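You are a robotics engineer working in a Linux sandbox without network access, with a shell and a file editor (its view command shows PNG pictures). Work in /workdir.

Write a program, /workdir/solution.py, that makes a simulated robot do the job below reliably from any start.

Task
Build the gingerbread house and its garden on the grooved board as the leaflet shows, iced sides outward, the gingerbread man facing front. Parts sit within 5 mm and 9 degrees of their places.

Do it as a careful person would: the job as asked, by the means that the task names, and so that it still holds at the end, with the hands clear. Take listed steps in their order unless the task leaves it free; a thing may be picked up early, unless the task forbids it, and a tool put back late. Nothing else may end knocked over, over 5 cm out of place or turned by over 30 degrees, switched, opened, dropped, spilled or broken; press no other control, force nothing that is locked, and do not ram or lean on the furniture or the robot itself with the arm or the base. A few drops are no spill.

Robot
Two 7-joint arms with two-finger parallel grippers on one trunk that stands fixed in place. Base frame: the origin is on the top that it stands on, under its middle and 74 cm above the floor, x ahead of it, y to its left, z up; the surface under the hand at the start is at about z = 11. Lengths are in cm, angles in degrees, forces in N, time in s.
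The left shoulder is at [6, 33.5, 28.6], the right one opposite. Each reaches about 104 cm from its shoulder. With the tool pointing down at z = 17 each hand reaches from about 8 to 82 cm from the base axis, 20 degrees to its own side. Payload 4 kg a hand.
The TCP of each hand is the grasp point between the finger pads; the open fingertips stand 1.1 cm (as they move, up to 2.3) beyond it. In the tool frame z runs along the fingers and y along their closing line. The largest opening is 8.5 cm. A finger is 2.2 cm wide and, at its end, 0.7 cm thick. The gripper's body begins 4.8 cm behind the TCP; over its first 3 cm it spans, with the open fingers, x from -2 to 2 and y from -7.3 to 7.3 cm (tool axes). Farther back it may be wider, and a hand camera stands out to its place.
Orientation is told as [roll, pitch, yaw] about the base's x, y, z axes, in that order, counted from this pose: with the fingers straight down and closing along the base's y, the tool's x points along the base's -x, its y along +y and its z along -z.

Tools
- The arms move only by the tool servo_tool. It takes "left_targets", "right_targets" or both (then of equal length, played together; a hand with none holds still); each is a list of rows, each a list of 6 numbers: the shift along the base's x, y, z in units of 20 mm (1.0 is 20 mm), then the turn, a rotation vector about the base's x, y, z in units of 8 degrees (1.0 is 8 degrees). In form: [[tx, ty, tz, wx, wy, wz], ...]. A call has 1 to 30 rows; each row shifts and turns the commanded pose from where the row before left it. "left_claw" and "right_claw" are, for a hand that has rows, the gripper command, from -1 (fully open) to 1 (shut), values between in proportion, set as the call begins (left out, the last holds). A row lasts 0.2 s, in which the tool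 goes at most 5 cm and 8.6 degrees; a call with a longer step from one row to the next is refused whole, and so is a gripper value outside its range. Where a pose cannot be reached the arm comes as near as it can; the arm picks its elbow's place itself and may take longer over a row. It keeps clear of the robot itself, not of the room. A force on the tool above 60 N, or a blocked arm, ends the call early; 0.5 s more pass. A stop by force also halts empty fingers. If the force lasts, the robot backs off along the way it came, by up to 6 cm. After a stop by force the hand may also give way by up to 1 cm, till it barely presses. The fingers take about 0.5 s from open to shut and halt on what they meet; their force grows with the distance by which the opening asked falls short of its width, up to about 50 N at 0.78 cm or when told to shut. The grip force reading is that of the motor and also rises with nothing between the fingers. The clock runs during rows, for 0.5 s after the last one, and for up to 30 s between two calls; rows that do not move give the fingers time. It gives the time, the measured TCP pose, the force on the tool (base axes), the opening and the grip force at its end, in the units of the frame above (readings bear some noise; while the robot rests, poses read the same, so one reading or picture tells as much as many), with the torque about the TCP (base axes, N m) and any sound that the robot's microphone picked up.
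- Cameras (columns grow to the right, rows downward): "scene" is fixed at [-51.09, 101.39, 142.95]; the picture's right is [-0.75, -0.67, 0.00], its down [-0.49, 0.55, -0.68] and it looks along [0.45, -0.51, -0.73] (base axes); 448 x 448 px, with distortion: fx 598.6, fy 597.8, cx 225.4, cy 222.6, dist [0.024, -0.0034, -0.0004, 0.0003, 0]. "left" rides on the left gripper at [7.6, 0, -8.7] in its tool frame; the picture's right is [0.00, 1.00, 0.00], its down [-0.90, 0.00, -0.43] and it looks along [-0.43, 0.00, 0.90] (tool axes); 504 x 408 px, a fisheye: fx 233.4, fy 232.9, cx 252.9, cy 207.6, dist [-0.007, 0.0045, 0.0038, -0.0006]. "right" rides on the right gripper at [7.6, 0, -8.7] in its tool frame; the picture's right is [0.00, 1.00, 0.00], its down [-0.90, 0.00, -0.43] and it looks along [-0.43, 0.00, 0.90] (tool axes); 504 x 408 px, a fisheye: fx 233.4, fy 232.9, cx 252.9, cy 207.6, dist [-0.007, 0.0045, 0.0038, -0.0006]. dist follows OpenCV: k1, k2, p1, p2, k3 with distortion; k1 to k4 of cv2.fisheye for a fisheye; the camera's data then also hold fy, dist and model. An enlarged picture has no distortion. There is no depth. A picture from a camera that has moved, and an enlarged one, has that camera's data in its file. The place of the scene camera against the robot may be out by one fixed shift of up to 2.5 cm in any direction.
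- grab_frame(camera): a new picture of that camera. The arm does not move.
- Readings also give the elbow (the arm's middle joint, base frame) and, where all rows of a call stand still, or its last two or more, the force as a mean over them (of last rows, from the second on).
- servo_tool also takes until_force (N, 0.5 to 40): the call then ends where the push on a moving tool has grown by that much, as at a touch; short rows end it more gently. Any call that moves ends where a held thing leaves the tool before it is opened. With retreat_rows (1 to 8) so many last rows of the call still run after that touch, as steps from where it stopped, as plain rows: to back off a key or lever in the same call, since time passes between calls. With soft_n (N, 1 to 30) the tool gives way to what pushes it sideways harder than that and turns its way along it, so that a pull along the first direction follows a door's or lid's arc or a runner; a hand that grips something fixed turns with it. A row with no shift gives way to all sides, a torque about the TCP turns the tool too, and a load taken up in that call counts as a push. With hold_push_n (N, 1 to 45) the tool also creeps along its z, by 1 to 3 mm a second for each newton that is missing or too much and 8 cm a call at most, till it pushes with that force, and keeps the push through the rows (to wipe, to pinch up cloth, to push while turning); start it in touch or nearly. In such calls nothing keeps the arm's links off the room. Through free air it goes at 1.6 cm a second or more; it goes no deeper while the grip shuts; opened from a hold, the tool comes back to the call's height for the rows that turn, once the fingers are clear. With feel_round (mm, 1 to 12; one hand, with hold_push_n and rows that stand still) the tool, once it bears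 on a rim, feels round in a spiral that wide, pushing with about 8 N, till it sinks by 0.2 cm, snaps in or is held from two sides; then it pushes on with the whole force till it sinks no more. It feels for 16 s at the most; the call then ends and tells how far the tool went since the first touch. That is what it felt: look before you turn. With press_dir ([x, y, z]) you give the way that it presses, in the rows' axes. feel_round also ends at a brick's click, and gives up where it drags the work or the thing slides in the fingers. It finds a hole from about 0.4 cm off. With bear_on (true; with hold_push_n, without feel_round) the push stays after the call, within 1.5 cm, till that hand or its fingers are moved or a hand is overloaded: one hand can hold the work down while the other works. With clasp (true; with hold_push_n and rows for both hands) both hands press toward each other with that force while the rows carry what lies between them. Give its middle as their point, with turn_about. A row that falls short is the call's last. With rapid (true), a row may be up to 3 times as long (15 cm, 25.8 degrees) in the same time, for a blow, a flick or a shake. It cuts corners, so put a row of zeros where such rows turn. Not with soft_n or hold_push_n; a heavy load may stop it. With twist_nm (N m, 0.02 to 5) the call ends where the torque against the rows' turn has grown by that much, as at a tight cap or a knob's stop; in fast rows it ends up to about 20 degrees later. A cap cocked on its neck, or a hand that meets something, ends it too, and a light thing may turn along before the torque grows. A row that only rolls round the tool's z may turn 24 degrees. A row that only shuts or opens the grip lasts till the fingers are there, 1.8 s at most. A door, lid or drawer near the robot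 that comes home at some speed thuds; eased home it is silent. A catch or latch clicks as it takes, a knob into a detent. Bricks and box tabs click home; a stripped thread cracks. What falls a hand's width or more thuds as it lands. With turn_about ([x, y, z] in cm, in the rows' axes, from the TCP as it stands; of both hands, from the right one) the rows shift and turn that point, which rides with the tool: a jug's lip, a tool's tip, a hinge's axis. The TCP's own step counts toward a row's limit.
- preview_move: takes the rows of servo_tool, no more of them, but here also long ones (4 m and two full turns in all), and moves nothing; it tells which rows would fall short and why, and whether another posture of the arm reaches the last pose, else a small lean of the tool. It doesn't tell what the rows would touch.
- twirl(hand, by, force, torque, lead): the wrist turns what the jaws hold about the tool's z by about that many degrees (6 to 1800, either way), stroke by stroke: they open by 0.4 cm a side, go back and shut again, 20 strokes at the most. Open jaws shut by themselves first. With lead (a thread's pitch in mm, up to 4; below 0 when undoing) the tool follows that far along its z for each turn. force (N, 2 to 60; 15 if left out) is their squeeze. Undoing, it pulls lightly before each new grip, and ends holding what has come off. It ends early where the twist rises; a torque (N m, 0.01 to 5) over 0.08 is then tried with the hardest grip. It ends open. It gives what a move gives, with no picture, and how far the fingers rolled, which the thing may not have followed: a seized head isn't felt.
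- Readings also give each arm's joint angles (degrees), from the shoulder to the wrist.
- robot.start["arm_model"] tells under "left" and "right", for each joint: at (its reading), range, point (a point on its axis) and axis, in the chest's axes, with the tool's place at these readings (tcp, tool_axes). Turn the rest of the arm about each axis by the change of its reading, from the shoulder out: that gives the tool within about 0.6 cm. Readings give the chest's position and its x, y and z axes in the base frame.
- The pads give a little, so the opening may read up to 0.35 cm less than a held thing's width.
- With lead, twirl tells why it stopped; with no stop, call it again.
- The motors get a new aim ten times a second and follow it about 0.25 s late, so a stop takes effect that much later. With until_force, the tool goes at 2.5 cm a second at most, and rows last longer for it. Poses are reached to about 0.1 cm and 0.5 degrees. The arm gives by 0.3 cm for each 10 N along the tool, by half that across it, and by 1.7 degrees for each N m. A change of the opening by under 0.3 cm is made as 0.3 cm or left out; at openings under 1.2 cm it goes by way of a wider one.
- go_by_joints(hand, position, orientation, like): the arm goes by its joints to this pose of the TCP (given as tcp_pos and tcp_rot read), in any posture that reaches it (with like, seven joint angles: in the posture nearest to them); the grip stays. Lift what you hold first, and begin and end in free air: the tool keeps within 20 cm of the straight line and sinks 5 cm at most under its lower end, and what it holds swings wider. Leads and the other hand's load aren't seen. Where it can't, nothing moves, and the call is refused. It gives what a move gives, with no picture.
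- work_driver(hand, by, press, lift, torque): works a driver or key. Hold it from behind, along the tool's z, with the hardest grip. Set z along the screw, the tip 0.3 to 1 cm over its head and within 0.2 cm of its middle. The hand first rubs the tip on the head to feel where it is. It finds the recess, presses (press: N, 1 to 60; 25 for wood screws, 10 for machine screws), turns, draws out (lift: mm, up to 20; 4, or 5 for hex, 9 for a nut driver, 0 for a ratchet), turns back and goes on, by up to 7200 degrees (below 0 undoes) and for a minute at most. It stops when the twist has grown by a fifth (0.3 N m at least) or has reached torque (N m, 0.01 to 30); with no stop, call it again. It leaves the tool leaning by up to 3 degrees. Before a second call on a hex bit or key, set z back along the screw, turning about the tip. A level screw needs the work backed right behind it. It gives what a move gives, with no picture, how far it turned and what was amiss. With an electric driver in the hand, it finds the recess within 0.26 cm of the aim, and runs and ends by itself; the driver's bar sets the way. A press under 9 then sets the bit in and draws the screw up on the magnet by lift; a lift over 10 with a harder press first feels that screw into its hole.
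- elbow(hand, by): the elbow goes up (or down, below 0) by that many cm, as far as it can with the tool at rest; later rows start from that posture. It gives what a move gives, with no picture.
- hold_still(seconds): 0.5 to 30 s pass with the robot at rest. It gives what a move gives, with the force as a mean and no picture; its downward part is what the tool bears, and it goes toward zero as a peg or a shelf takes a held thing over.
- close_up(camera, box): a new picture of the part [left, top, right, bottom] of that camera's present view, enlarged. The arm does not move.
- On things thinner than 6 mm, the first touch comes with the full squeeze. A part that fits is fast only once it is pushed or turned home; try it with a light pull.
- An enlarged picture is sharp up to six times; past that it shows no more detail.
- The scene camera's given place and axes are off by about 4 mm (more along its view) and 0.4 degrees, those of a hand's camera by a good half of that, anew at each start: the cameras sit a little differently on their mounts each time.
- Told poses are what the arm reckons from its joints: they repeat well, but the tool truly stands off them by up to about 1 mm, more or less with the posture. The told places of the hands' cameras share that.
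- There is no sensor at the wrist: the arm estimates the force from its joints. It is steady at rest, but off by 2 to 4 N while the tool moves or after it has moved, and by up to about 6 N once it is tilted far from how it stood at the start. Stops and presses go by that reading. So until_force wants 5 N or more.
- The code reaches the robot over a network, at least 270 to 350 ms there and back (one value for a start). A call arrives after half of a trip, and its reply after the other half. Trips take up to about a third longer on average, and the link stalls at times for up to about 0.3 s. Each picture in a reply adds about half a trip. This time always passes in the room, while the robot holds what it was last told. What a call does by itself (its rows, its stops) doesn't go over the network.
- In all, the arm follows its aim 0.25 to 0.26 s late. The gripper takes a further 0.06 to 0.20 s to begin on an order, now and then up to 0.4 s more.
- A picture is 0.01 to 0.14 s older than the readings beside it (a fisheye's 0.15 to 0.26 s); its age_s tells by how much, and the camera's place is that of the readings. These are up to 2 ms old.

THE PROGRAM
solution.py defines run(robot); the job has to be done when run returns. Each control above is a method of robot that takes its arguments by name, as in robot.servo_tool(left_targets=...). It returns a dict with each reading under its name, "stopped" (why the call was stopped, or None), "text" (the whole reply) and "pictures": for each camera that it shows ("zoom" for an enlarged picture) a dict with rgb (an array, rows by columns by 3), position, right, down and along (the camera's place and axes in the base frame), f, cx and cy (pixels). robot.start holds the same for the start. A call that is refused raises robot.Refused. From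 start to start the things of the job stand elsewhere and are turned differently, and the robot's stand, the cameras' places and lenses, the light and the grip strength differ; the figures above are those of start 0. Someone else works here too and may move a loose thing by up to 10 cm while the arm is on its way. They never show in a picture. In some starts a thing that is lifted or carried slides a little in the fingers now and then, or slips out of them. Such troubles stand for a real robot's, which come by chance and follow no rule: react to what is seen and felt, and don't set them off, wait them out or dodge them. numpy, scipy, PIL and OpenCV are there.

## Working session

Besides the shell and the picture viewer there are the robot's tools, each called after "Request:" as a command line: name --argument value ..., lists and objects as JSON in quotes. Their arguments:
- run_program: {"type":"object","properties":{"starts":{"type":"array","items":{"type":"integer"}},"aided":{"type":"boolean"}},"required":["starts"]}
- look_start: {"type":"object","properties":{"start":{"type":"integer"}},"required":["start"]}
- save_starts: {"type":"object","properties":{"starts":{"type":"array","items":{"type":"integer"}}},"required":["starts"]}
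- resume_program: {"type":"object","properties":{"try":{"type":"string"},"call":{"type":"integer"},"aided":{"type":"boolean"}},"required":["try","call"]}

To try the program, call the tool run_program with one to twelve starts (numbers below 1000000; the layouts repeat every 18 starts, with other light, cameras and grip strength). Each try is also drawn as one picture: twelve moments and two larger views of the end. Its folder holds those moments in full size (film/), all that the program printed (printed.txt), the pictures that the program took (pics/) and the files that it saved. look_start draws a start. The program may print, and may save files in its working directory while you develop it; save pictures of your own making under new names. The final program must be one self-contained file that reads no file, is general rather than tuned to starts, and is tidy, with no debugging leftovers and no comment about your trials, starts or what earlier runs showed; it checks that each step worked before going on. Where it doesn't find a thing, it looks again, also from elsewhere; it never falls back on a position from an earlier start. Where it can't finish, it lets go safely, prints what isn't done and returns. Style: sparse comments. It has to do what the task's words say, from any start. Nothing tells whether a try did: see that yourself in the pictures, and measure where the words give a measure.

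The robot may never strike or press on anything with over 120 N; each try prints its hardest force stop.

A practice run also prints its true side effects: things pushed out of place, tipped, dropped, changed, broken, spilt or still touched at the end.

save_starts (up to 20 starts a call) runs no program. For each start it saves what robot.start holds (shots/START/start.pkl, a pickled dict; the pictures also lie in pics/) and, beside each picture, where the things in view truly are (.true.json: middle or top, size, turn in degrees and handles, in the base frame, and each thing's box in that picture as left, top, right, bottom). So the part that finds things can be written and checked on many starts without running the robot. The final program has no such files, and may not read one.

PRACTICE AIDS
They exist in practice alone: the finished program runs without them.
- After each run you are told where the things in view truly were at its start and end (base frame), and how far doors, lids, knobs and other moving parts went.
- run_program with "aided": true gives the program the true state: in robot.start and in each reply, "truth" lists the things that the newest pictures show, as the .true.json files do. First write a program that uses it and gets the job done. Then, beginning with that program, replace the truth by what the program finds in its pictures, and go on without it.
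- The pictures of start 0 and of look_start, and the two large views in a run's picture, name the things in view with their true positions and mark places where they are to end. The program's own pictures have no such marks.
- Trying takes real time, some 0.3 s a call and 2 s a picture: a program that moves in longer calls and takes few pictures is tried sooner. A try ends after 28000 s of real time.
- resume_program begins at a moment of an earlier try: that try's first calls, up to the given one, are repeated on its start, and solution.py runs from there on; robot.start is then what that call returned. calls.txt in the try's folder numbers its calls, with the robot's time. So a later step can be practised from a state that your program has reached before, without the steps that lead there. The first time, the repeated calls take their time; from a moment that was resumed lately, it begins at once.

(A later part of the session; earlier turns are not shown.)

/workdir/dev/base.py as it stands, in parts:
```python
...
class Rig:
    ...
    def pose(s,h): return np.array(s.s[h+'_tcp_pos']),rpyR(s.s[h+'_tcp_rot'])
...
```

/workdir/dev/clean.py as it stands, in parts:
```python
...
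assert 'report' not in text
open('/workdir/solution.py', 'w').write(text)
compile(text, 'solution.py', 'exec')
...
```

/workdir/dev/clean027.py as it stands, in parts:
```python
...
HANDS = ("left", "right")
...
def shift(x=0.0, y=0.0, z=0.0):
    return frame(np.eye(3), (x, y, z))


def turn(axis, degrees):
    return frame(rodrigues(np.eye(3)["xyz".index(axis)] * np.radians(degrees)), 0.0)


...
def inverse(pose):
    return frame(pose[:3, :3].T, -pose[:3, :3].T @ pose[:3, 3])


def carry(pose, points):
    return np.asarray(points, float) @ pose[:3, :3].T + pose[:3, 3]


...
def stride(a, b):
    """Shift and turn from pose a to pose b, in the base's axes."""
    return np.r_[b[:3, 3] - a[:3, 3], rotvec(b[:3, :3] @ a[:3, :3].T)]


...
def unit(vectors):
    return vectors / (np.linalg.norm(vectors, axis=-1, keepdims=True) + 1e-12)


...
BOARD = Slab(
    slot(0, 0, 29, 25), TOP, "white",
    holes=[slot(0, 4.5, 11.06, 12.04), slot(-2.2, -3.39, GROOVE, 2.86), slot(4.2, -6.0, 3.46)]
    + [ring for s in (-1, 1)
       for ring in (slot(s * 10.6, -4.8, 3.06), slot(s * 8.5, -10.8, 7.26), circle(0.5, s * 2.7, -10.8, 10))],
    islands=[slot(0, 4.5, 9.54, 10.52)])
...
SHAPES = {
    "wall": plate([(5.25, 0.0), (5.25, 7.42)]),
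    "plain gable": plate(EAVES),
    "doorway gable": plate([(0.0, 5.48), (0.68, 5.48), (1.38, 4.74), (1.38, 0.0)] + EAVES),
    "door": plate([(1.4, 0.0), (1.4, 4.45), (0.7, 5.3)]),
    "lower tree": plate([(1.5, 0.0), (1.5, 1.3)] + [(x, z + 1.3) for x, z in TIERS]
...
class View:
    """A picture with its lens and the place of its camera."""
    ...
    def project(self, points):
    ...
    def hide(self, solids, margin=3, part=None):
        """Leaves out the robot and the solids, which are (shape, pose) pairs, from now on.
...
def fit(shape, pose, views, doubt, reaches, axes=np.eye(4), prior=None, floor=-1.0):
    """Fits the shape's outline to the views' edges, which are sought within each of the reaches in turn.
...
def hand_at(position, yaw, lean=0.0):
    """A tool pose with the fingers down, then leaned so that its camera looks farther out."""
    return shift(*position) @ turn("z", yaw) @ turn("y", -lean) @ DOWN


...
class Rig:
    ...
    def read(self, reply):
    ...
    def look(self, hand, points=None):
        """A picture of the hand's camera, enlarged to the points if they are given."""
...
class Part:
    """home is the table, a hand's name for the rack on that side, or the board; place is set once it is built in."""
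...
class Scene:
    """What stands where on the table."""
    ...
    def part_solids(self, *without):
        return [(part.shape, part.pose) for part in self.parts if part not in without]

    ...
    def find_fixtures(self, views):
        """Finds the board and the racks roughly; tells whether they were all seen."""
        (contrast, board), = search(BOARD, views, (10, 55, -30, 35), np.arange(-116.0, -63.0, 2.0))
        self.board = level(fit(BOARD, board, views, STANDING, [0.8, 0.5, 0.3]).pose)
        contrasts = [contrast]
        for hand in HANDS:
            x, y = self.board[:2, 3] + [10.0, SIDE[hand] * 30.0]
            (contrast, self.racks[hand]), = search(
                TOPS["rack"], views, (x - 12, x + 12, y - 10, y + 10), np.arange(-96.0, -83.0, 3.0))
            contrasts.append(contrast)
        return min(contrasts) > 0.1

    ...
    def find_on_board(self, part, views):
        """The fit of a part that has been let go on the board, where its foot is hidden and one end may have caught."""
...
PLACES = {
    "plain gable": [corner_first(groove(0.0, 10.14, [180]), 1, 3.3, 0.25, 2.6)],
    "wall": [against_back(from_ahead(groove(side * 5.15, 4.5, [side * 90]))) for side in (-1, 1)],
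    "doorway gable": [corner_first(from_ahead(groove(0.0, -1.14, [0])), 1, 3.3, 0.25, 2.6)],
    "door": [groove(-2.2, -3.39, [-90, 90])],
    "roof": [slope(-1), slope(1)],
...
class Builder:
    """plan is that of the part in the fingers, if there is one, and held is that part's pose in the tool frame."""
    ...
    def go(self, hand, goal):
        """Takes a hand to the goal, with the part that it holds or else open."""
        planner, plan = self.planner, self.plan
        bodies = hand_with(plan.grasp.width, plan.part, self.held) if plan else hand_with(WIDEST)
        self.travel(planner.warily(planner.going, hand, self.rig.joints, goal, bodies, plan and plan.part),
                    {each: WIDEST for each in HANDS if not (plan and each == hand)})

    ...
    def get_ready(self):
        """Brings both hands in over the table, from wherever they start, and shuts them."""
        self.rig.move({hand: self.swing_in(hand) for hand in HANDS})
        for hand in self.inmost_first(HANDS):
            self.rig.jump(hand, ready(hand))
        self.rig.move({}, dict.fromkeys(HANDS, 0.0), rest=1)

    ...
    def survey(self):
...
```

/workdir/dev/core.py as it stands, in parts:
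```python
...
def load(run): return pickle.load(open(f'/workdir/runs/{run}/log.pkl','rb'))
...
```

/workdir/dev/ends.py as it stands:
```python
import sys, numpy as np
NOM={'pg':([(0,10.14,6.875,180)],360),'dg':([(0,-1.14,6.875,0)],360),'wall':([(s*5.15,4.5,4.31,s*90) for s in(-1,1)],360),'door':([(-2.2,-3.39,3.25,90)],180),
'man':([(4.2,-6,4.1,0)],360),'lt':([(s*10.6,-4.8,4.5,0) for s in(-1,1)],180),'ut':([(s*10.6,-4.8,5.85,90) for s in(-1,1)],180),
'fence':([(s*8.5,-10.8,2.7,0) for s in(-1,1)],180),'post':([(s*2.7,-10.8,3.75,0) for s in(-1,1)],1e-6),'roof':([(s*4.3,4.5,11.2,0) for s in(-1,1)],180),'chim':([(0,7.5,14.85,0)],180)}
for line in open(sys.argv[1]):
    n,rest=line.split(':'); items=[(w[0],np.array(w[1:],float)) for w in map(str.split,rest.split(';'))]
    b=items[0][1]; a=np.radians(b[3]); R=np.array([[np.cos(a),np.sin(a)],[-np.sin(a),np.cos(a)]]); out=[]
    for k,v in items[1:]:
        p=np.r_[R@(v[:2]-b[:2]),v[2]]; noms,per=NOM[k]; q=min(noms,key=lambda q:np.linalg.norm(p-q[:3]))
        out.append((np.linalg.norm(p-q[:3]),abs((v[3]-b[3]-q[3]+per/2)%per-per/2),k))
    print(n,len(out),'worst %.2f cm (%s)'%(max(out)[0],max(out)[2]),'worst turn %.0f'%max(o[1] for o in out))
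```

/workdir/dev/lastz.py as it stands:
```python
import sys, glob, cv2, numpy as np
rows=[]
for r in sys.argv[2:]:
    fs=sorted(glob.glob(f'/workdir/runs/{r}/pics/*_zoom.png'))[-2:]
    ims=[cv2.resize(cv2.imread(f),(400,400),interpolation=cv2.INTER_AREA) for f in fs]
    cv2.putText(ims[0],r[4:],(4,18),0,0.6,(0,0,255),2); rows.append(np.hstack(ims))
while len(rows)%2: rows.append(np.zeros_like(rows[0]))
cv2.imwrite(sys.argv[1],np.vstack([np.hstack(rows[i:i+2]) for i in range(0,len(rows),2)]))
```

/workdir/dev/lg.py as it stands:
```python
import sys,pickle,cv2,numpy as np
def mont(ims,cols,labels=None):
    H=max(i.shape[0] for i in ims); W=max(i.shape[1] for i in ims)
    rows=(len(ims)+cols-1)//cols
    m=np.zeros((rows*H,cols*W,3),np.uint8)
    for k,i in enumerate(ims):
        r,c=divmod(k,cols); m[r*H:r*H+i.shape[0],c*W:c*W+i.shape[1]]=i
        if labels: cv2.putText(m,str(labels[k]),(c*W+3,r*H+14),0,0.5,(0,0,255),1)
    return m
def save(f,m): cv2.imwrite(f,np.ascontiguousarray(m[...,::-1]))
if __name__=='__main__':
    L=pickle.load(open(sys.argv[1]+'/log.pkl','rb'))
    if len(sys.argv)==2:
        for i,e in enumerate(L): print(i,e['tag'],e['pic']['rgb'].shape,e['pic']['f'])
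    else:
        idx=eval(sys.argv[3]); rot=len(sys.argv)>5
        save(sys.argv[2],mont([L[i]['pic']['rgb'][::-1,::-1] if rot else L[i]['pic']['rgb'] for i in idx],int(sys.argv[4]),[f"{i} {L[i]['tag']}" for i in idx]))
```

```bash
cd /workdir; cat > dev/e028.txt <<'EOF'
102: board 32.5 2.3 0.9 -85.3; dg 31.4 2.2 6.9 -85; pg 42.6 3.1 6.9 95; door 28.9 4.2 3.3 -176; man 26.9 -2.4 4.1 -86; wall 36.6 7.8 4.3 -175; lt 26.8 12.4 4.5 -85; ut 26.8 12.4 5.8 -175; fence 21.0 9.9 2.7 -85; post 21.5 4.1 3.8 0; wall 37.5 -2.4 4.3 4; lt 28.6 -8.7 4.5 -85; ut 28.7 -8.7 5.8 -176; fence 22.5 -7.1 2.7 -85; post 21.9 -1.3 3.8 0; roof 36.5 6.9 11.2 -85
103: board 28.7 -3.5 0.9 -91; dg 27.5 -3.5 6.9 -91; pg 38.9 -3.7 6.9 89; door 25.4 -1.2 3.3 179; man 22.6 -7.6 4.1 -91; wall 33.4 1.5 4.3 179; lt 24.1 7.2 4.5 -91; ut 24.1 7.2 5.8 -1; fence 18.1 5.3 2.7 -91; post 18.0 -0.5 3.8 0; lt 23.7 -14.0 4.5 -92; ut 23.7 -13.9 5.8 -2; fence 17.7 -11.8 2.7 -91; post 17.9 -6.0 3.8 0; roof 33.1 -7.9 11.2 -91; roof 33.3 0.7 11.2 -91
104: board 21.2 -4.8 0.9 -88; dg 20.0 -4.8 6.9 -88; pg 31.4 -4.5 6.9 92; door 17.7 -2.7 3.3 -178; man 15.3 -9.2 4.1 -88; wall 25.9 -9.8 4.3 2; lt 16.0 5.6 4.5 -88; ut 16.7 -15.5 5.8 3; fence 10.1 3.3 2.7 92; post 10.3 -2.5 3.8 0; lt 16.8 -15.6 4.5 -88; ut 16.1 5.7 5.8 -178; fence 10.7 -13.7 2.7 -88; post 10.5 -7.9 3.8 0; roof 25.3 -0.4 11.2 92; roof 26.1 -8.9 11.2 -88
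105: board 33.3 16.3 0.9 -93; dg 32.1 16.3 6.9 -93; pg 43.4 15.7 6.9 87; door 30.0 18.6 3.3 177; man 27.1 12.4 4.1 -93; lt 29.0 27.1 4.5 87; ut 29.0 27.1 5.8 177; fence 22.9 25.3 2.7 87; post 22.6 19.5 3.8 0; wall 37.6 10.9 4.3 -3; lt 27.9 5.9 4.5 -92; ut 28.0 5.9 5.8 177; fence 22.1 8.3 2.7 -93; post 22.3 14.1 3.8 0; roof 38.0 20.3 11.2 87; roof 37.6 11.7 11.2 87
106: board 37.9 -9.7 0.9 -91; dg 36.7 -9.7 6.9 -91; pg 48.1 -9.9 6.9 89; door 34.5 -7.5 3.3 179; man 31.8 -13.8 4.1 -91; wall 42.5 -4.7 4.3 179; lt 33.2 0.9 4.5 -91; ut 33.2 0.9 5.8 -1; fence 27.2 -1.0 2.7 -91; post 27.2 -6.9 3.8 0; lt 32.9 -20.3 4.5 -91; ut 32.9 -20.2 5.8 -1; fence 27.0 -18.1 2.7 89; post 27.0 -12.2 3.8 0; roof 42.4 -5.5 11.2 -91; roof 42.3 -14.1 11.2 -91
107: board 32.3 5.1 0.9 -95.6; dg 31.2 5.2 6.9 -96; pg 42.4 4.1 6.9 85; door 29.1 7.6 3.3 174; man 25.9 1.5 4.1 -96; wall 37.4 9.8 4.3 175; lt 28.5 16.1 4.5 -96; ut 28.5 16.2 5.8 174; fence 22.3 14.7 2.7 84; post 21.8 8.8 3.8 0; wall 36.4 -0.4 4.3 -6; lt 26.5 -5.0 4.5 -96; ut 26.5 -5.0 5.8 174; fence 20.7 -2.3 2.7 -96; post 21.3 3.5 3.8 0; roof 37.2 8.9 11.2 -95
1008: board 37.9 1.7 0.9 -91; dg 36.8 1.7 6.9 -91; pg 48.1 1.5 6.9 89; door 34.5 3.9 3.3 179; man 31.8 -2.4 4.1 -91; wall 42.4 6.7 4.3 179; lt 33.3 12.4 4.5 -91; ut 33.3 12.4 5.8 179; fence 27.2 10.4 2.7 -91; post 27.1 -0.9 3.8 0; wall 42.4 -3.5 4.3 -1; lt 32.9 -8.8 4.5 -91; ut 32.9 -8.8 5.8 179; fence 26.9 -6.6 2.7 -91; post 27.1 4.6 3.8 0; roof 42.4 5.9 11.2 -91
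2017: board 33.5 22.1 0.9 -91.5; dg 32.3 22.1 6.9 -91; pg 43.6 21.8 6.9 89; door 30.1 24.4 3.3 179; man 27.3 18.1 4.1 -91; wall 38.2 27.1 4.3 179; lt 28.9 32.8 4.5 -91; ut 28.9 32.8 5.8 179; fence 22.9 30.9 2.7 -92; post 22.7 25.0 3.8 0; wall 37.9 16.8 4.3 -1; lt 28.4 11.6 4.5 -91; ut 28.3 11.6 5.8 179; fence 22.4 13.8 2.7 -92; post 22.6 19.7 3.8 0; roof 38.0 26.2 11.2 -92
3026: board 30.0 8.5 0.9 -88; dg 28.8 8.5 6.9 -88; pg 40.2 8.8 6.9 92; door 26.5 10.7 3.3 -178; man 24.1 4.1 4.1 -88; wall 34.4 13.8 4.3 -178; lt 24.9 19.0 4.5 92; ut 24.9 19.0 5.8 -178; fence 18.9 16.8 2.7 92; post 19.1 10.9 3.8 0; wall 34.7 3.5 4.3 2; lt 25.5 -2.2 4.5 -88; ut 25.5 -2.2 5.8 -178; fence 19.4 -0.3 2.7 -88; post 19.3 5.6 3.8 0; roof 34.5 13.0 11.2 92
4035: board 33.6 9.2 0.9 -88; dg 32.4 9.1 6.9 -88; pg 43.7 9.5 6.9 92; door 30.1 11.3 3.3 -178; man 27.7 4.7 4.1 -88; wall 37.9 14.5 4.3 -178; lt 28.4 19.6 4.5 -88; ut 28.4 19.6 5.8 -178; fence 22.4 17.3 2.7 92; post 22.7 11.5 3.8 0; wall 38.3 4.2 4.3 2; lt 29.1 -1.6 4.5 -88; ut 29.1 -1.6 5.8 -178; fence 23.1 0.3 2.7 -88; post 22.8 6.1 3.8 0; roof 38.0 13.6 11.2 92
5044: board 33.6 13.5 0.9 -90; dg 32.5 13.4 6.9 -90; pg 43.8 13.5 6.9 90; door 30.2 15.6 3.3 -179; man 27.6 9.2 4.1 -89; wall 38.1 18.6 4.3 -180; lt 28.7 24.0 4.5 -90; ut 28.7 24.0 5.8 -179; fence 22.8 21.9 2.7 90; post 22.8 16.1 3.8 0; wall 38.2 8.4 4.3 0; lt 28.9 2.8 4.5 -90; ut 28.9 2.8 5.8 180; fence 22.8 4.9 2.7 -90; post 22.8 10.7 3.8 0; roof 38.1 17.8 11.2 -90
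6053: board 32.6 12.4 0.9 -84.5; dg 31.4 12.3 6.9 -84; pg 42.7 13.3 6.9 96; door 29.0 14.2 3.3 -174; man 27.0 7.6 4.1 -84; wall 36.6 17.9 4.3 -174; lt 26.8 22.5 4.5 -84; ut 26.9 22.4 5.8 -175; fence 21.1 19.8 2.7 95; post 21.6 14.0 3.8 0; wall 37.6 7.7 4.3 5; lt 28.8 1.3 4.5 -84; ut 28.9 1.3 5.8 -175; fence 22.6 2.8 2.7 -84; post 22.1 8.6 3.8 0; roof 36.6 17.1 11.2 -85
EOF
python3 dev/ends.py dev/e028.txt;  python3 dev/lastz.py dev/a.png 028_start10{2,3,4,5,6,7}; python3 dev/lastz.py dev/b.png 028_start{1008,2017,3026,4035,5044,6053}
```

```text
102 15 worst 0.14 cm (roof) worst turn 1
103 15 worst 0.13 cm (post) worst turn 1
104 15 worst 0.26 cm (roof) worst turn 1
105 15 worst 0.11 cm (post) worst turn 1
106 15 worst 0.13 cm (ut) worst turn 0
107 15 worst 0.14 cm (wall) worst turn 1
1008 15 worst 0.11 cm (wall) worst turn 0
2017 15 worst 0.14 cm (roof) worst turn 0
3026 15 worst 0.18 cm (fence) worst turn 0
4035 15 worst 0.12 cm (post) worst turn 0
5044 15 worst 0.15 cm (ut) worst turn 1
6053 15 worst 0.14 cm (ut) worst turn 0
```

View /workdir/dev/a.png

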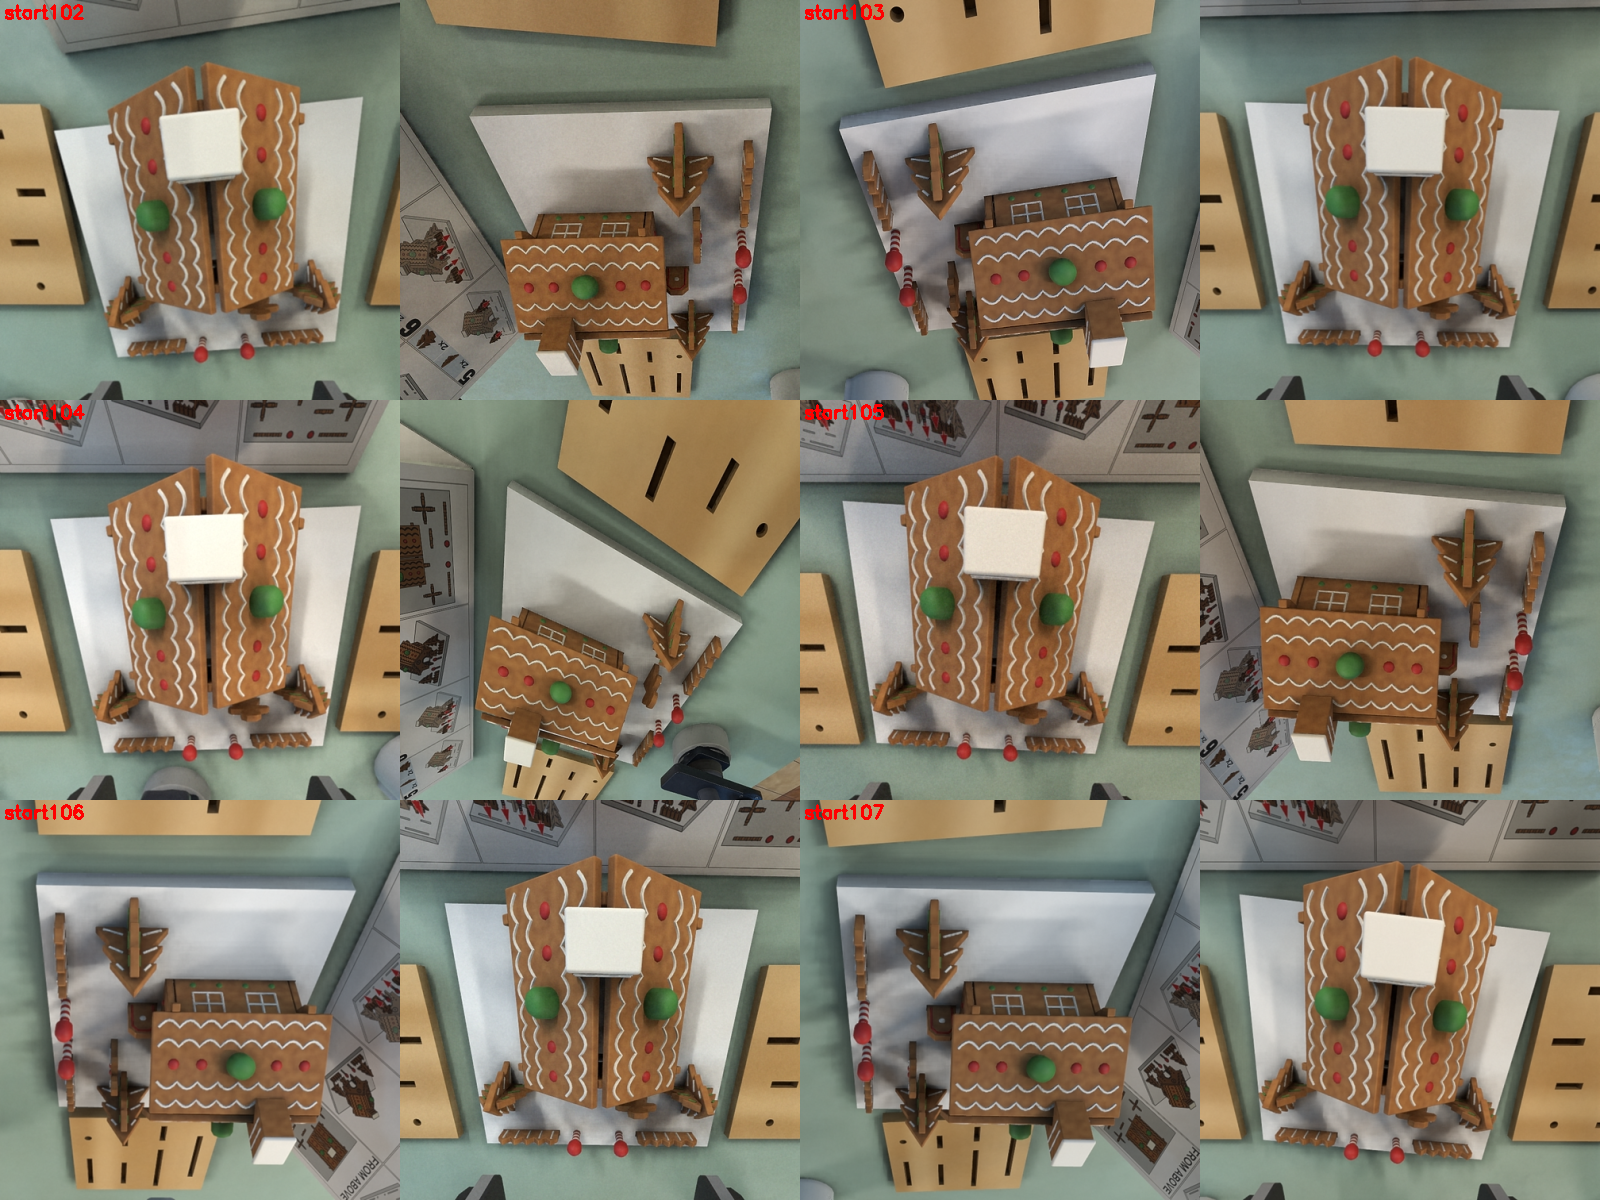

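View /workdir/dev/b.png

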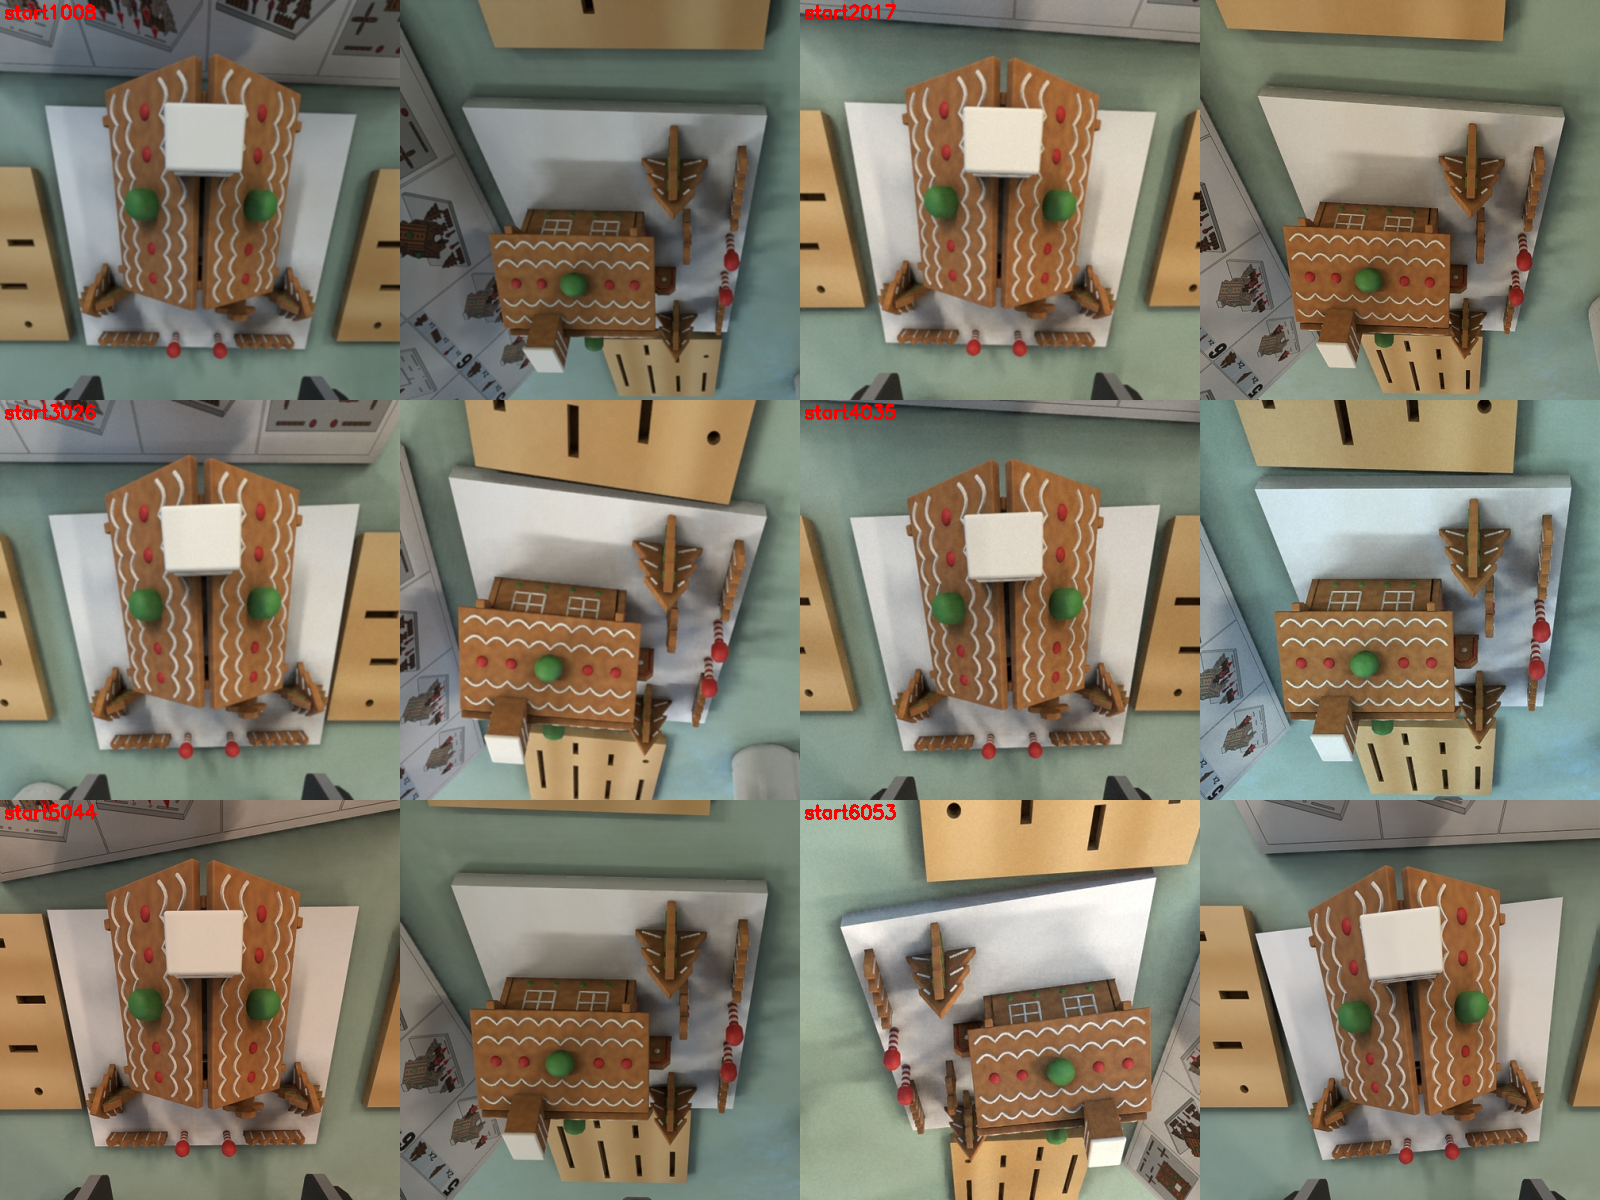

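```bash
cd /workdir; cat dev/core.py | head -30; cat runs/028_start102/pics/$(ls runs/028_start102/pics | grep zoom.json | tail -1); ls pics | head; ls shots | head -30; cat dev/rect.py
```

```text
import glob,pickle,sys,time,os
for f in sorted(glob.glob(os.environ.get('SRC','/workdir/src')+'/m*.py')): exec(compile(open(f).read(),f,'exec'))
np.set_printoptions(precision=3,suppress=True,linewidth=170)
sys.path.insert(0,'/workdir/dev')
from lg import mont,save
def load(run): return pickle.load(open(f'/workdir/runs/{run}/log.pkl','rb'))
def overlay(view,items,z=2,crop=None):
    im=cv2.resize(np.clip(view.rgb*255,0,255).astype(np.uint8),None,fx=z,fy=z,interpolation=cv2.INTER_CUBIC)
    hid=cv2.resize(view.hidden,None,fx=z,fy=z,interpolation=cv2.INTER_NEAREST)>0
    im[hid]=(im[hid]*0.7+np.array([50,0,70])).astype(np.uint8)
    for shape,pose in items:
        P,px,n=visible_outline(view,shape,pose)
        if not len(P): continue
        o,c=edge_offsets(view.layer(shape.colour),px,n,3)
        for p,oo,cc in zip(px,o,c):
            cv2.circle(im,tuple(np.round(((p+.5)*z-.5)*8).astype(int)),8 if z>1 else 4,(0,0,255) if abs(oo)<1.5 and cc>.07 else (255,0,255),-1,shift=3)
    return im
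{"position": [27.99, -27.09, 36.01], "right": [-0.9977, -0.0676, 0.0081], "down": [-0.0264, 0.4937, 0.8693], "along": [-0.0628, 0.8671, -0.4943], "f": 455.9, "cx": 381.5, "cy": 485.2, "age_s": 0.164}0
1
10
11
12
13
14
15
16
17
2
3
4
5
6
7
8
9
import sys; sys.path.insert(0,'/workdir/dev')
from base import *
from lg import *
def rectify(pic,O,U,V,ur,vr,s=40,grid=True):
    us=np.arange(ur[0],ur[1],1/s); vs=np.arange(vr[1],vr[0],-1/s)
    uu,vv=np.meshgrid(us,vs)
    P=np.array(O,float)+uu.reshape(-1,1)*np.array(U,float)+vv.reshape(-1,1)*np.array(V,float)
    q=project(pic,P).astype(np.float32).reshape(len(vs),len(us),2)
    im=cv2.remap(pic['rgb'],q[...,0],q[...,1],cv2.INTER_CUBIC)
    if grid:
        ov=im.copy()
        for u in range(int(np.ceil(ur[0])),int(np.floor(ur[1]))+1):
            x=int(round((u-ur[0])*s)); cv2.line(ov,(x,0),(x,im.shape[0]),(0,0,255),1); cv2.putText(im,str(u),(x+2,im.shape[0]-4),0,0.4,(0,0,255),1)
        for v in range(int(np.ceil(vr[0])),int(np.floor(vr[1]))+1):
            y=int(round((vr[1]-v)*s)); cv2.line(ov,(0,y),(im.shape[1],y),(0,0,255),1); cv2.putText(im,str(v),(2,y-2),0,0.4,(0,0,255),1)
        im=cv2.addWeighted(im,0.7,ov,0.3,0)
    return im
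```

```bash
cd /workdir; cat > dev/fin.py <<'EOF'
from core import *
import json
B={}
for f in sys.argv[1:]:
    for line in open(f'dev/e{f}.txt'):
        n,rest=line.split(':'); w=rest.split(';')[0].split(); B[f'{f}_start{n}']=shift(float(w[1]),float(w[2]))@turn('z',float(w[4]))
for run,board in B.items():
    views=[]
    for f in sorted(glob.glob(f'runs/{run}/pics/*_zoom.png'))[-2:]:
        p=json.load(open(f[:-3]+'json')); p['rgb']=cv2.imread(f)[...,::-1]; views.append(View(p))
    parts=[Part(k,board@pl.poses[0],'board') for k in PLACES for pl in PLACES[k]]
    sc=Scene({}); sc.board=board; sc.parts=parts
    for v in views:
        v.hide(sc.part_solids()); s=fit(BOARD,board,[v],[.3,.3,.3,.6,.6,.6],[.8,.5,.3,.15]); v.pose=board@inverse(s.pose)@v.pose
    out=[]
    for p in parts:
        if p.kind in('roof','chimney','wall'):
            s=sc.find_on_board(p,views); m=shift(*p.shape.middle); d=stride(p.pose@m,s.pose@m)
            out.append(f"{p.kind[:4]} {s.found}/{s.expected} {np.linalg.norm(d[:3]):.2f}cm {np.degrees(np.linalg.norm(d[3:])):.1f}d" + (f" {(board[:3,:3].T@d[:3]).round(2)}" if p.kind=='chimney' else ''))
    print(run[9:],' | '.join(out))
EOF
python3 dev/fin.py 027 028
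```

```text
90 wall 0/0 0.00cm 0.0d | wall 0/0 0.00cm 0.0d | roof 166/171 0.25cm 0.4d | roof 159/174 0.17cm 0.5d | chim 57/60 0.25cm 2.1d [-0.1  -0.01 -0.22]
91 wall 0/0 0.00cm 0.0d | wall 0/0 0.00cm 0.0d | roof 154/164 0.20cm 0.3d | roof 164/172 0.11cm 0.5d | chim 58/60 0.23cm 2.0d [-0.03 -0.06 -0.22]
92 wall 0/0 0.00cm 0.0d | wall 0/0 0.00cm 0.0d | roof 171/173 0.19cm 0.5d | roof 165/176 0.16cm 0.3d | chim 53/60 0.21cm 2.7d [-0.07 -0.01 -0.2 ]
93 wall 0/0 0.00cm 0.0d | wall 0/0 0.00cm 0.0d | roof 188/194 0.19cm 0.4d | roof 152/171 0.22cm 0.5d | chim 56/60 0.22cm 2.4d [-0.08 -0.03 -0.2 ]
94 wall 0/0 0.00cm 0.0d | wall 0/0 0.00cm 0.0d | roof 164/173 0.19cm 0.4d | roof 162/172 0.15cm 0.3d | chim 56/60 0.24cm 2.4d [-0.06 -0.09 -0.21]
95 wall 0/0 0.00cm 0.0d | wall 0/0 0.00cm 0.0d | roof 179/191 0.27cm 0.5d | roof 149/152 0.33cm 0.9d | chim 57/60 0.21cm 2.8d [ 0.07  0.03 -0.2 ]
96 wall 0/0 0.00cm 0.0d | wall 0/0 0.00cm 0.0d | roof 156/161 0.19cm 0.3d | roof 154/171 0.25cm 0.4d | chim 53/60 0.20cm 2.4d [-0.07 -0.04 -0.19]
97 wall 0/0 0.00cm 0.0d | wall 0/0 0.00cm 0.0d | roof 169/182 0.23cm 0.3d | roof 169/173 0.27cm 1.0d | chim 50/60 0.24cm 2.1d [ 0.04 -0.   -0.24]
98 wall 0/0 0.00cm 0.0d | wall 0/0 0.00cm 0.0d | roof 169/174 0.15cm 0.3d | roof 171/175 0.32cm 0.6d | chim 56/60 0.21cm 2.0d [-0.03 -0.04 -0.2 ]
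99 wall 0/0 0.00cm 0.0d | wall 0/0 0.00cm 0.0d | roof 164/170 0.15cm 0.6d | roof 166/170 0.19cm 0.5d | chim 48/60 0.19cm 2.3d [-0.05 -0.06 -0.18]
100 wall 0/0 0.00cm 0.0d | wall 0/0 0.00cm 0.0d | roof 176/191 0.21cm 0.3d | roof 151/168 0.29cm 0.7d | chim 50/60 0.19cm 2.4d [ 0.06  0.1  -0.16]
101 wall 0/0 0.00cm 0.0d | wall 0/0 0.00cm 0.0d | roof 148/155 0.16cm 0.3d | roof 159/172 0.16cm 0.5d | chim 54/60 0.18cm 2.4d [-0.05  0.04 -0.16]
102 wall 0/0 0.00cm 0.0d | wall 0/0 0.00cm 0.0d | roof 171/179 0.23cm 0.6d | roof 166/176 0.20cm 0.4d | chim 55/60 0.23cm 1.9d [-0.06  0.08 -0.21]
103 wall 0/0 0.00cm 0.0d | wall 0/0 0.00cm 0.0d | roof 176/186 0.21cm 0.4d | roof 144/151 0.14cm 0.6d | chim 54/60 0.21cm 2.7d [ 0.11 -0.05 -0.18]
104 wall 0/0 0.00cm 0.0d | wall 0/0 0.00cm 0.0d | roof 189/193 0.30cm 0.5d | roof 176/184 0.30cm 0.2d | chim 58/60 0.30cm 1.8d [-0.05 -0.22 -0.19]
105 wall 0/0 0.00cm 0.0d | wall 0/0 0.00cm 0.0d | roof 166/175 0.15cm 0.4d | roof 161/173 0.13cm 0.3d | chim 54/60 0.23cm 2.4d [-0.07 -0.07 -0.21]
106 wall 0/0 0.00cm 0.0d | wall 0/0 0.00cm 0.0d | roof 187/194 0.22cm 0.5d | roof 152/175 0.15cm 0.6d | chim 56/60 0.25cm 2.4d [ 0.08 -0.1  -0.22]
107 wall 0/0 0.00cm 0.0d | wall 0/0 0.00cm 0.0d | roof 177/190 0.18cm 0.2d | roof 141/174 0.10cm 0.4d | chim 52/60 0.16cm 2.5d [ 0.03 -0.07 -0.14]
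1008 wall 0/0 0.00cm 0.0d | wall 0/0 0.00cm 0.0d | roof 149/156 0.18cm 0.3d | roof 151/175 0.15cm 0.8d | chim 56/60 0.20cm 1.6d [-0.01  0.02 -0.2 ]
2017 wall 0/0 0.00cm 0.0d | wall 0/0 0.00cm 0.0d | roof 155/161 0.20cm 0.3d | roof 155/173 0.16cm 0.8d | chim 57/60 0.23cm 1.7d [-0.  -0.1 -0.2]
3026 wall 0/0 0.00cm 0.0d | wall 0/0 0.00cm 0.0d | roof 165/175 0.21cm 0.6d | roof 155/173 0.14cm 0.6d | chim 55/60 0.24cm 2.6d [-0.1   0.04 -0.21]
4035 wall 0/0 0.00cm 0.0d | wall 0/0 0.00cm 0.0d | roof 181/188 0.18cm 0.4d | roof 160/174 0.24cm 0.4d | chim 50/60 0.21cm 2.1d [-0.03 -0.1  -0.19]
5044 wall 0/0 0.00cm 0.0d | wall 0/0 0.00cm 0.0d | roof 172/179 0.16cm 0.2d | roof 160/169 0.13cm 0.6d | chim 52/60 0.19cm 2.4d [-0.05 -0.02 -0.19]
6053 wall 0/0 0.00cm 0.0d | wall 0/0 0.00cm 0.0d | roof 184/193 0.21cm 0.3d | roof 148/154 0.28cm 0.8d | chim 59/60 0.22cm 2.5d [ 0.07  0.06 -0.2 ]
```

```bash
cd /workdir; python3 - <<'EOF'
import glob,cv2,json,numpy as np
fs=sorted(glob.glob('runs/027_start98/pics/*_zoom.png'))[-2:]
print(fs, cv2.imread(fs[0]).shape)
cv2.imwrite('dev/c.png',cv2.imread(fs[0]))
EOF
grep -ln "7\.5" dev/[a-z][0-9].py | head; ls start0 start0/pics
```

```text
['runs/027_start98/pics/499_zoom.png', 'runs/027_start98/pics/500_zoom.png'] (504, 504, 3)
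dev/s9.py
dev/t1.py
dev/t2.py
dev/t4.py
dev/t9.py
dev/u1.py
dev/u2.py
dev/x1.py
dev/x2.py
start0:
pics

start0/pics:
000_left.json
000_left.png
000_right.json
000_right.png
000_scene.json
000_scene.png
```

```bash
cd /workdir; cat > dev/wl.py <<'EOF'
from core import *
import json
tiles=[]
for f in ('027','028'):
    for line in open(f'dev/e{f}.txt'):
        n,rest=line.split(':'); items=[x.split() for x in rest.split(';')]; w=items[0]; board=shift(float(w[1]),float(w[2]))@turn('z',float(w[4]))
        walls=[carry(inverse(board),[float(v) for v in x[1:4]]) for x in items if x[0]=='wall']
        if len(walls)==2: continue
        side=-np.sign(walls[0][0]); pose=board@PLACES['wall'][int(side>0)].poses[0]; shape=SHAPES['wall']
        for g in sorted(glob.glob(f'runs/{f}_start{n}/pics/*_zoom.png'))[::-1]:
            p=json.load(open(g[:-3]+'json')); eye=carry(inverse(board),p['position'])
            if eye[0]*side<18: continue
            p['rgb']=cv2.imread(g)[...,::-1]; v=View(p); px=v.project(carry(pose,shape.corners))
            if (px<0).any() or (px>503).any(): continue
            s=fit(BOARD,board,[v],[.3,.3,.3,.6,.6,.6],[.8,.5,.3,.15]); v.pose=board@inverse(s.pose)@v.pose
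            q=v.project(carry(pose,[(-5.25,-.35,1.2),(5.25,-.35,1.2),(5.25,-.35,7.42),(-5.25,-.35,7.42)]))
            c=q.mean(0); h=np.ptp(q,axis=0).max()*.7; k=200/h
            im=cv2.warpAffine(cv2.imread(g),np.float32([[k,0,200-k*c[0]],[0,k,200-k*c[1]]]),(400,400),flags=cv2.INTER_CUBIC)
            for a in (q-c)*k+200: cv2.drawMarker(im,tuple(map(int,a)),(255,255,0),cv2.MARKER_CROSS,14,1)
            cv2.putText(im,f'{n} {os.path.basename(g)[:3]}',(4,18),0,.6,(0,0,255),2); tiles.append(im); break
while len(tiles)%4: tiles.append(np.zeros_like(tiles[0]))
cv2.imwrite('dev/a.png',np.vstack([np.hstack(tiles[i:i+4]) for i in range(0,len(tiles),4)]))
EOF
python3 dev/wl.py; sed -n 1,200p dev/x1.py | grep -n "7\.5" | head -3; ls -la dev/*.png | head -20
```

```text
16:        for P in ([43.5,33.5,6.7],[38.5,26.7,3.1],[38.5,36.7,4.1],[33.5,28.9,4.3],[33.5,38.1,4.4],[28.5,37.5,2.5]):
-rw-r--r-- 1 agent agent 1440628 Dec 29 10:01 dev/a.png
-rw-r--r-- 1 agent agent 1673308 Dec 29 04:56 dev/a1.png
-rw-r--r-- 1 agent agent 2824839 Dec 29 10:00 dev/b.png
-rw-r--r-- 1 agent agent  385844 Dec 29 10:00 dev/c.png
-rw-r--r-- 1 agent agent 2834163 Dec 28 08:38 dev/m_left0.png
-rw-r--r-- 1 agent agent 2886931 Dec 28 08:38 dev/m_left1.png
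-rw-r--r-- 1 agent agent 2763157 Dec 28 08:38 dev/m_right0.png
-rw-r--r-- 1 agent agent 2912818 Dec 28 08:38 dev/m_right1.png
-rw-r--r-- 1 agent agent 2876538 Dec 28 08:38 dev/m_scene0.png
-rw-r--r-- 1 agent agent 2962351 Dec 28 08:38 dev/m_scene1.png
```

View /workdir/dev/a.png

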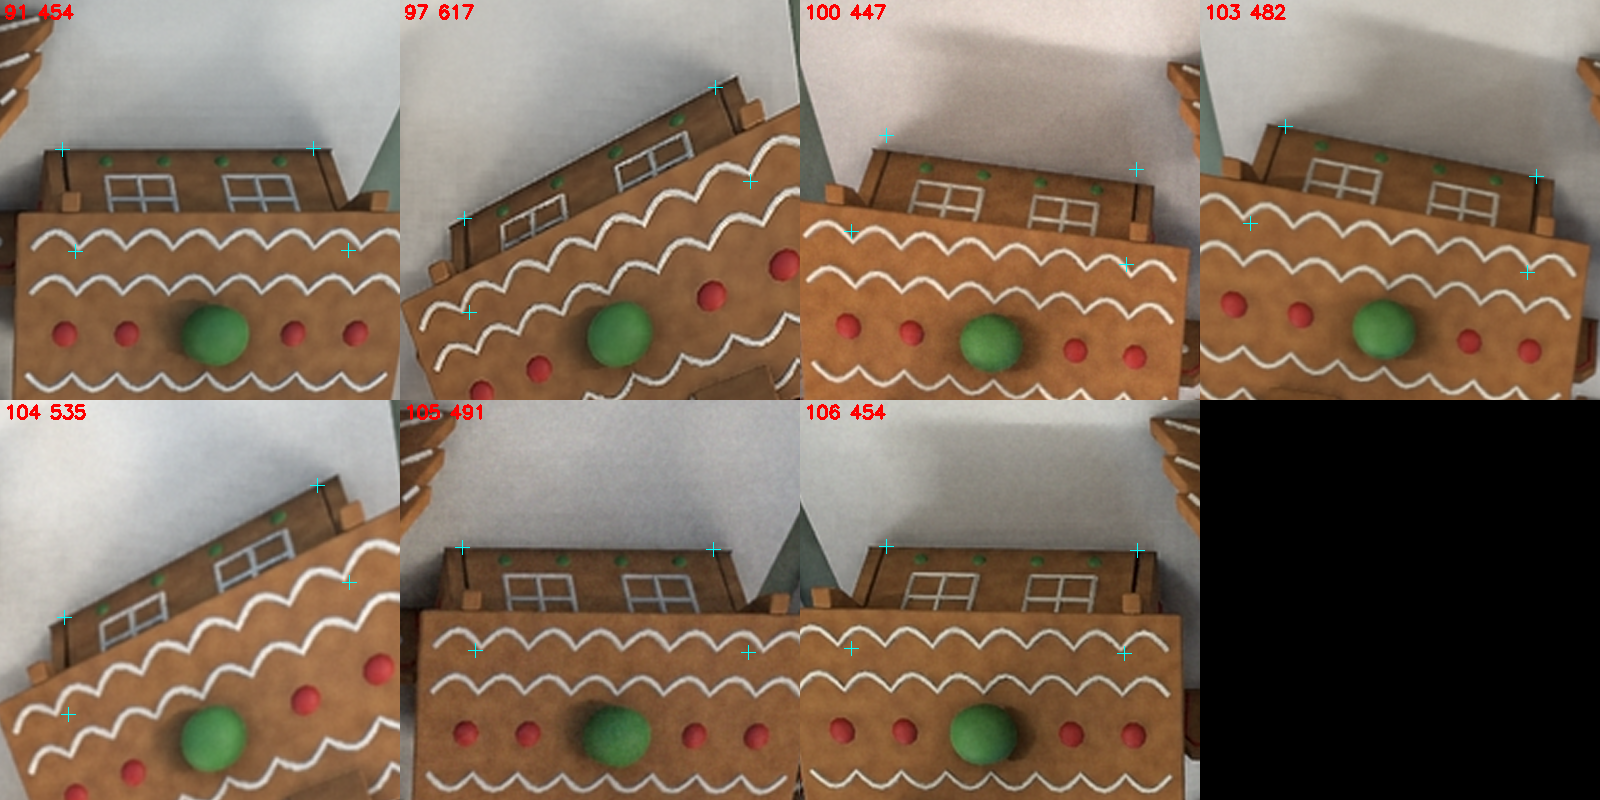

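```bash
cd /workdir; cp dev/clean027.py solution.py; cat >> solution.py <<'EOF'


def run(robot):
    b = Builder(robot)
    b.get_ready()
    b.survey()
    L = b.scene.leaflet
    print(L.round(2))
    up = unit(np.array([0.0, 17.6, 26.8]))
    def pts(u0, u1, s0, s1):
        return carry(L, [np.array([u, 0, 0]) + s * up for u in (u0, u1) for s in (s0, s1)])
    c = pts(10, 21, 1, 14).mean(0)
    b.go("right", hand_at((c[0] - 24.0, c[1], 22.0), 180, 45))
    b.rig.look("right")
    b.rig.look("right", pts(10, 21, 1, 14))
    b.rig.look("right", pts(12, 19, 4, 11))
    b.rig.look("right", pts(0, 11, 1, 14))
    b.rig.look("right", pts(10, 21, 14, 28))
EOF
head -3 runs/028_start1008/calls.txt
```

```text
1 2.0 s servo_tool
2 11.1 s go_by_joints
3 21.1 s go_by_joints
```

Request:
resume_program --try "028_start1008" --call 0 --aided true

```text
refused: call: 1 to 471 in that try
```

```bash
cd /workdir; cp dev/clean027.py solution.py; ls runs | tail -2; ls runs/$(ls runs | tail -1)/pics | tail -10
```

```text
028_start5044
028_start6053
491_zoom.json
491_zoom.png
495_right.json
495_right.png
496_zoom.json
496_zoom.png
498_zoom.json
498_zoom.png
499_zoom.json
499_zoom.png
```

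```bash
cd /workdir; cp dev/clean027.py solution.py; cat >> solution.py <<'EOF'


def run(robot):
    for hand in HANDS:
        robot.start["pictures"].update(robot.grab_frame(camera=hand)["pictures"])
    b = Builder(robot)
    b.get_ready()
    b.survey()
    L = b.scene.leaflet
    print(L.round(2))
    up = unit(np.array([0.0, 17.6, 26.8]))
    def pts(u0, u1, s0, s1):
        return carry(L, [np.array([u, 0, 0]) + s * up for u in (u0, u1) for s in (s0, s1)])
    c = pts(10, 21, 1, 14).mean(0)
    b.go("right", hand_at((c[0] - 24.0, c[1], 22.0), 180, 45))
    b.rig.look("right")
    b.rig.look("right", pts(10, 21, 1, 14))
    b.rig.look("right", pts(12, 19, 4, 11))
    b.rig.look("right", pts(0, 11, 1, 14))
    b.rig.look("right", pts(10, 21, 14, 28))
EOF
python3 - <<'EOF'
s=open('/workdir/solution.py').read()
s=s.replace('''    for hand in HANDS:
        robot.start["pictures"].update(robot.grab_frame(camera=hand)["pictures"])
    b = Builder(robot)''','    b = Builder(robot)')
open('/workdir/solution.py','w').write(s)
EOF
tail -18 solution.py | head -5
```

```text
def run(robot):
    b = Builder(robot)
    b.get_ready()
```

Request:
run_program --starts '[3]' --aided true

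```text
start 3: the program ran to its end; ended at 46 s after 20 calls; force stops 0; side effects: none; picture: runs/029_start3/film.png
truly, at the start (base frame, cm): grooved board middle [33.6, 9.1, 0.9], turned -88.0 degrees; doorway gable middle [43.5, 38.5, 6.7], turned -90.0 degrees; plain gable middle [43.5, -16.5, 6.7], turned -90.0 degrees; biscuit door middle [38.5, 31.7, 3.1], turned -90.0 degrees; gingerbread man middle [38.5, -10.3, 3.9], turned -90.0 degrees; window wall middle [38.5, 41.7, 4.1], turned -90.0 degrees; lower tree half middle [33.5, 33.9, 4.3], turned -90.0 degrees; upper tree half middle [33.5, 43.1, 4.4], turned -90.0 degrees; biscuit fence middle [28.5, 42.5, 2.5], turned -90.0 degrees; candy post middle [45.9, 28.2, 3.2], turned -32.0 degrees; window wall middle [38.5, -19.7, 4.1], turned -90.0 degrees; lower tree half middle [33.5, -11.9, 4.3], turned -90.0 degrees; upper tree half middle [33.5, -21.1, 4.4], turned -90.0 degrees; biscuit fence middle [28.5, -20.5, 2.5], turned -90.0 degrees; candy post middle [55.7, -16.7, 3.2], turned -8.0 degrees; roof panel middle [33.7, 59.6, 1.3], turned 75.0 degrees
truly, at the end (base frame, cm): grooved board middle [33.6, 9.1, 0.9], turned -88.0 degrees; doorway gable middle [43.5, 38.5, 6.7], turned -90.0 degrees; plain gable middle [43.5, -16.5, 6.7], turned -90.0 degrees; biscuit door middle [38.5, 31.7, 3.1], turned -90.0 degrees; gingerbread man middle [38.5, -10.3, 3.9], turned -90.0 degrees; window wall middle [38.5, 41.7, 4.1], turned -90.0 degrees; lower tree half middle [33.5, 33.9, 4.3], turned -90.0 degrees; upper tree half middle [33.5, 43.1, 4.4], turned -90.0 degrees; biscuit fence middle [28.5, 42.5, 2.5], turned -90.0 degrees; candy post middle [45.9, 28.2, 3.2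], turned -32.0 degrees; window wall middle [38.5, -19.7, 4.1], turned -90.0 degrees; lower tree half middle [33.5, -11.9, 4.3], turned -90.0 degrees; upper tree half middle [33.5, -21.1, 4.4], turned -90.0 degrees; biscuit fence middle [28.5, -20.5, 2.5], turned -90.0 degrees; candy post middle [55.7, -16.7, 3.2], turned -8.0 degrees; roof panel middle [33.7, 59.6, 1.3], turned 75.0 degrees
[[-5.000e-02  1.000e+00  0.000e+00  5.319e+01]
 [-1.000e+00 -5.000e-02  0.000e+00  1.021e+01]
 [ 0.000e+00  0.000e+00  1.000e+00  0.000e+00]
 [ 0.000e+00  0.000e+00  0.000e+00  1.000e+00]]
```

```bash
cd /workdir; cp dev/clean027.py solution.py; ls runs | tail -2; ls runs/029*/pics | tail -10
```

```text
028_start6053
029_start3
021_right.json
021_right.png
022_zoom.json
022_zoom.png
023_zoom.json
023_zoom.png
024_zoom.json
024_zoom.png
025_zoom.json
025_zoom.png
```

```bash
cd /workdir; cmp solution.py dev/clean027.py && echo restored; python3 - <<'EOF'
import cv2,numpy as np
ims=[cv2.imread(f'runs/029_start3/pics/0{n}_zoom.png') for n in (22,23,24,25)]
ims=[cv2.resize(i,(700,700),interpolation=cv2.INTER_CUBIC) for i in ims]
cv2.imwrite('dev/a.png',np.vstack([np.hstack(ims[:2]),np.hstack(ims[2:])]))
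EOF
```

```text
restored
```

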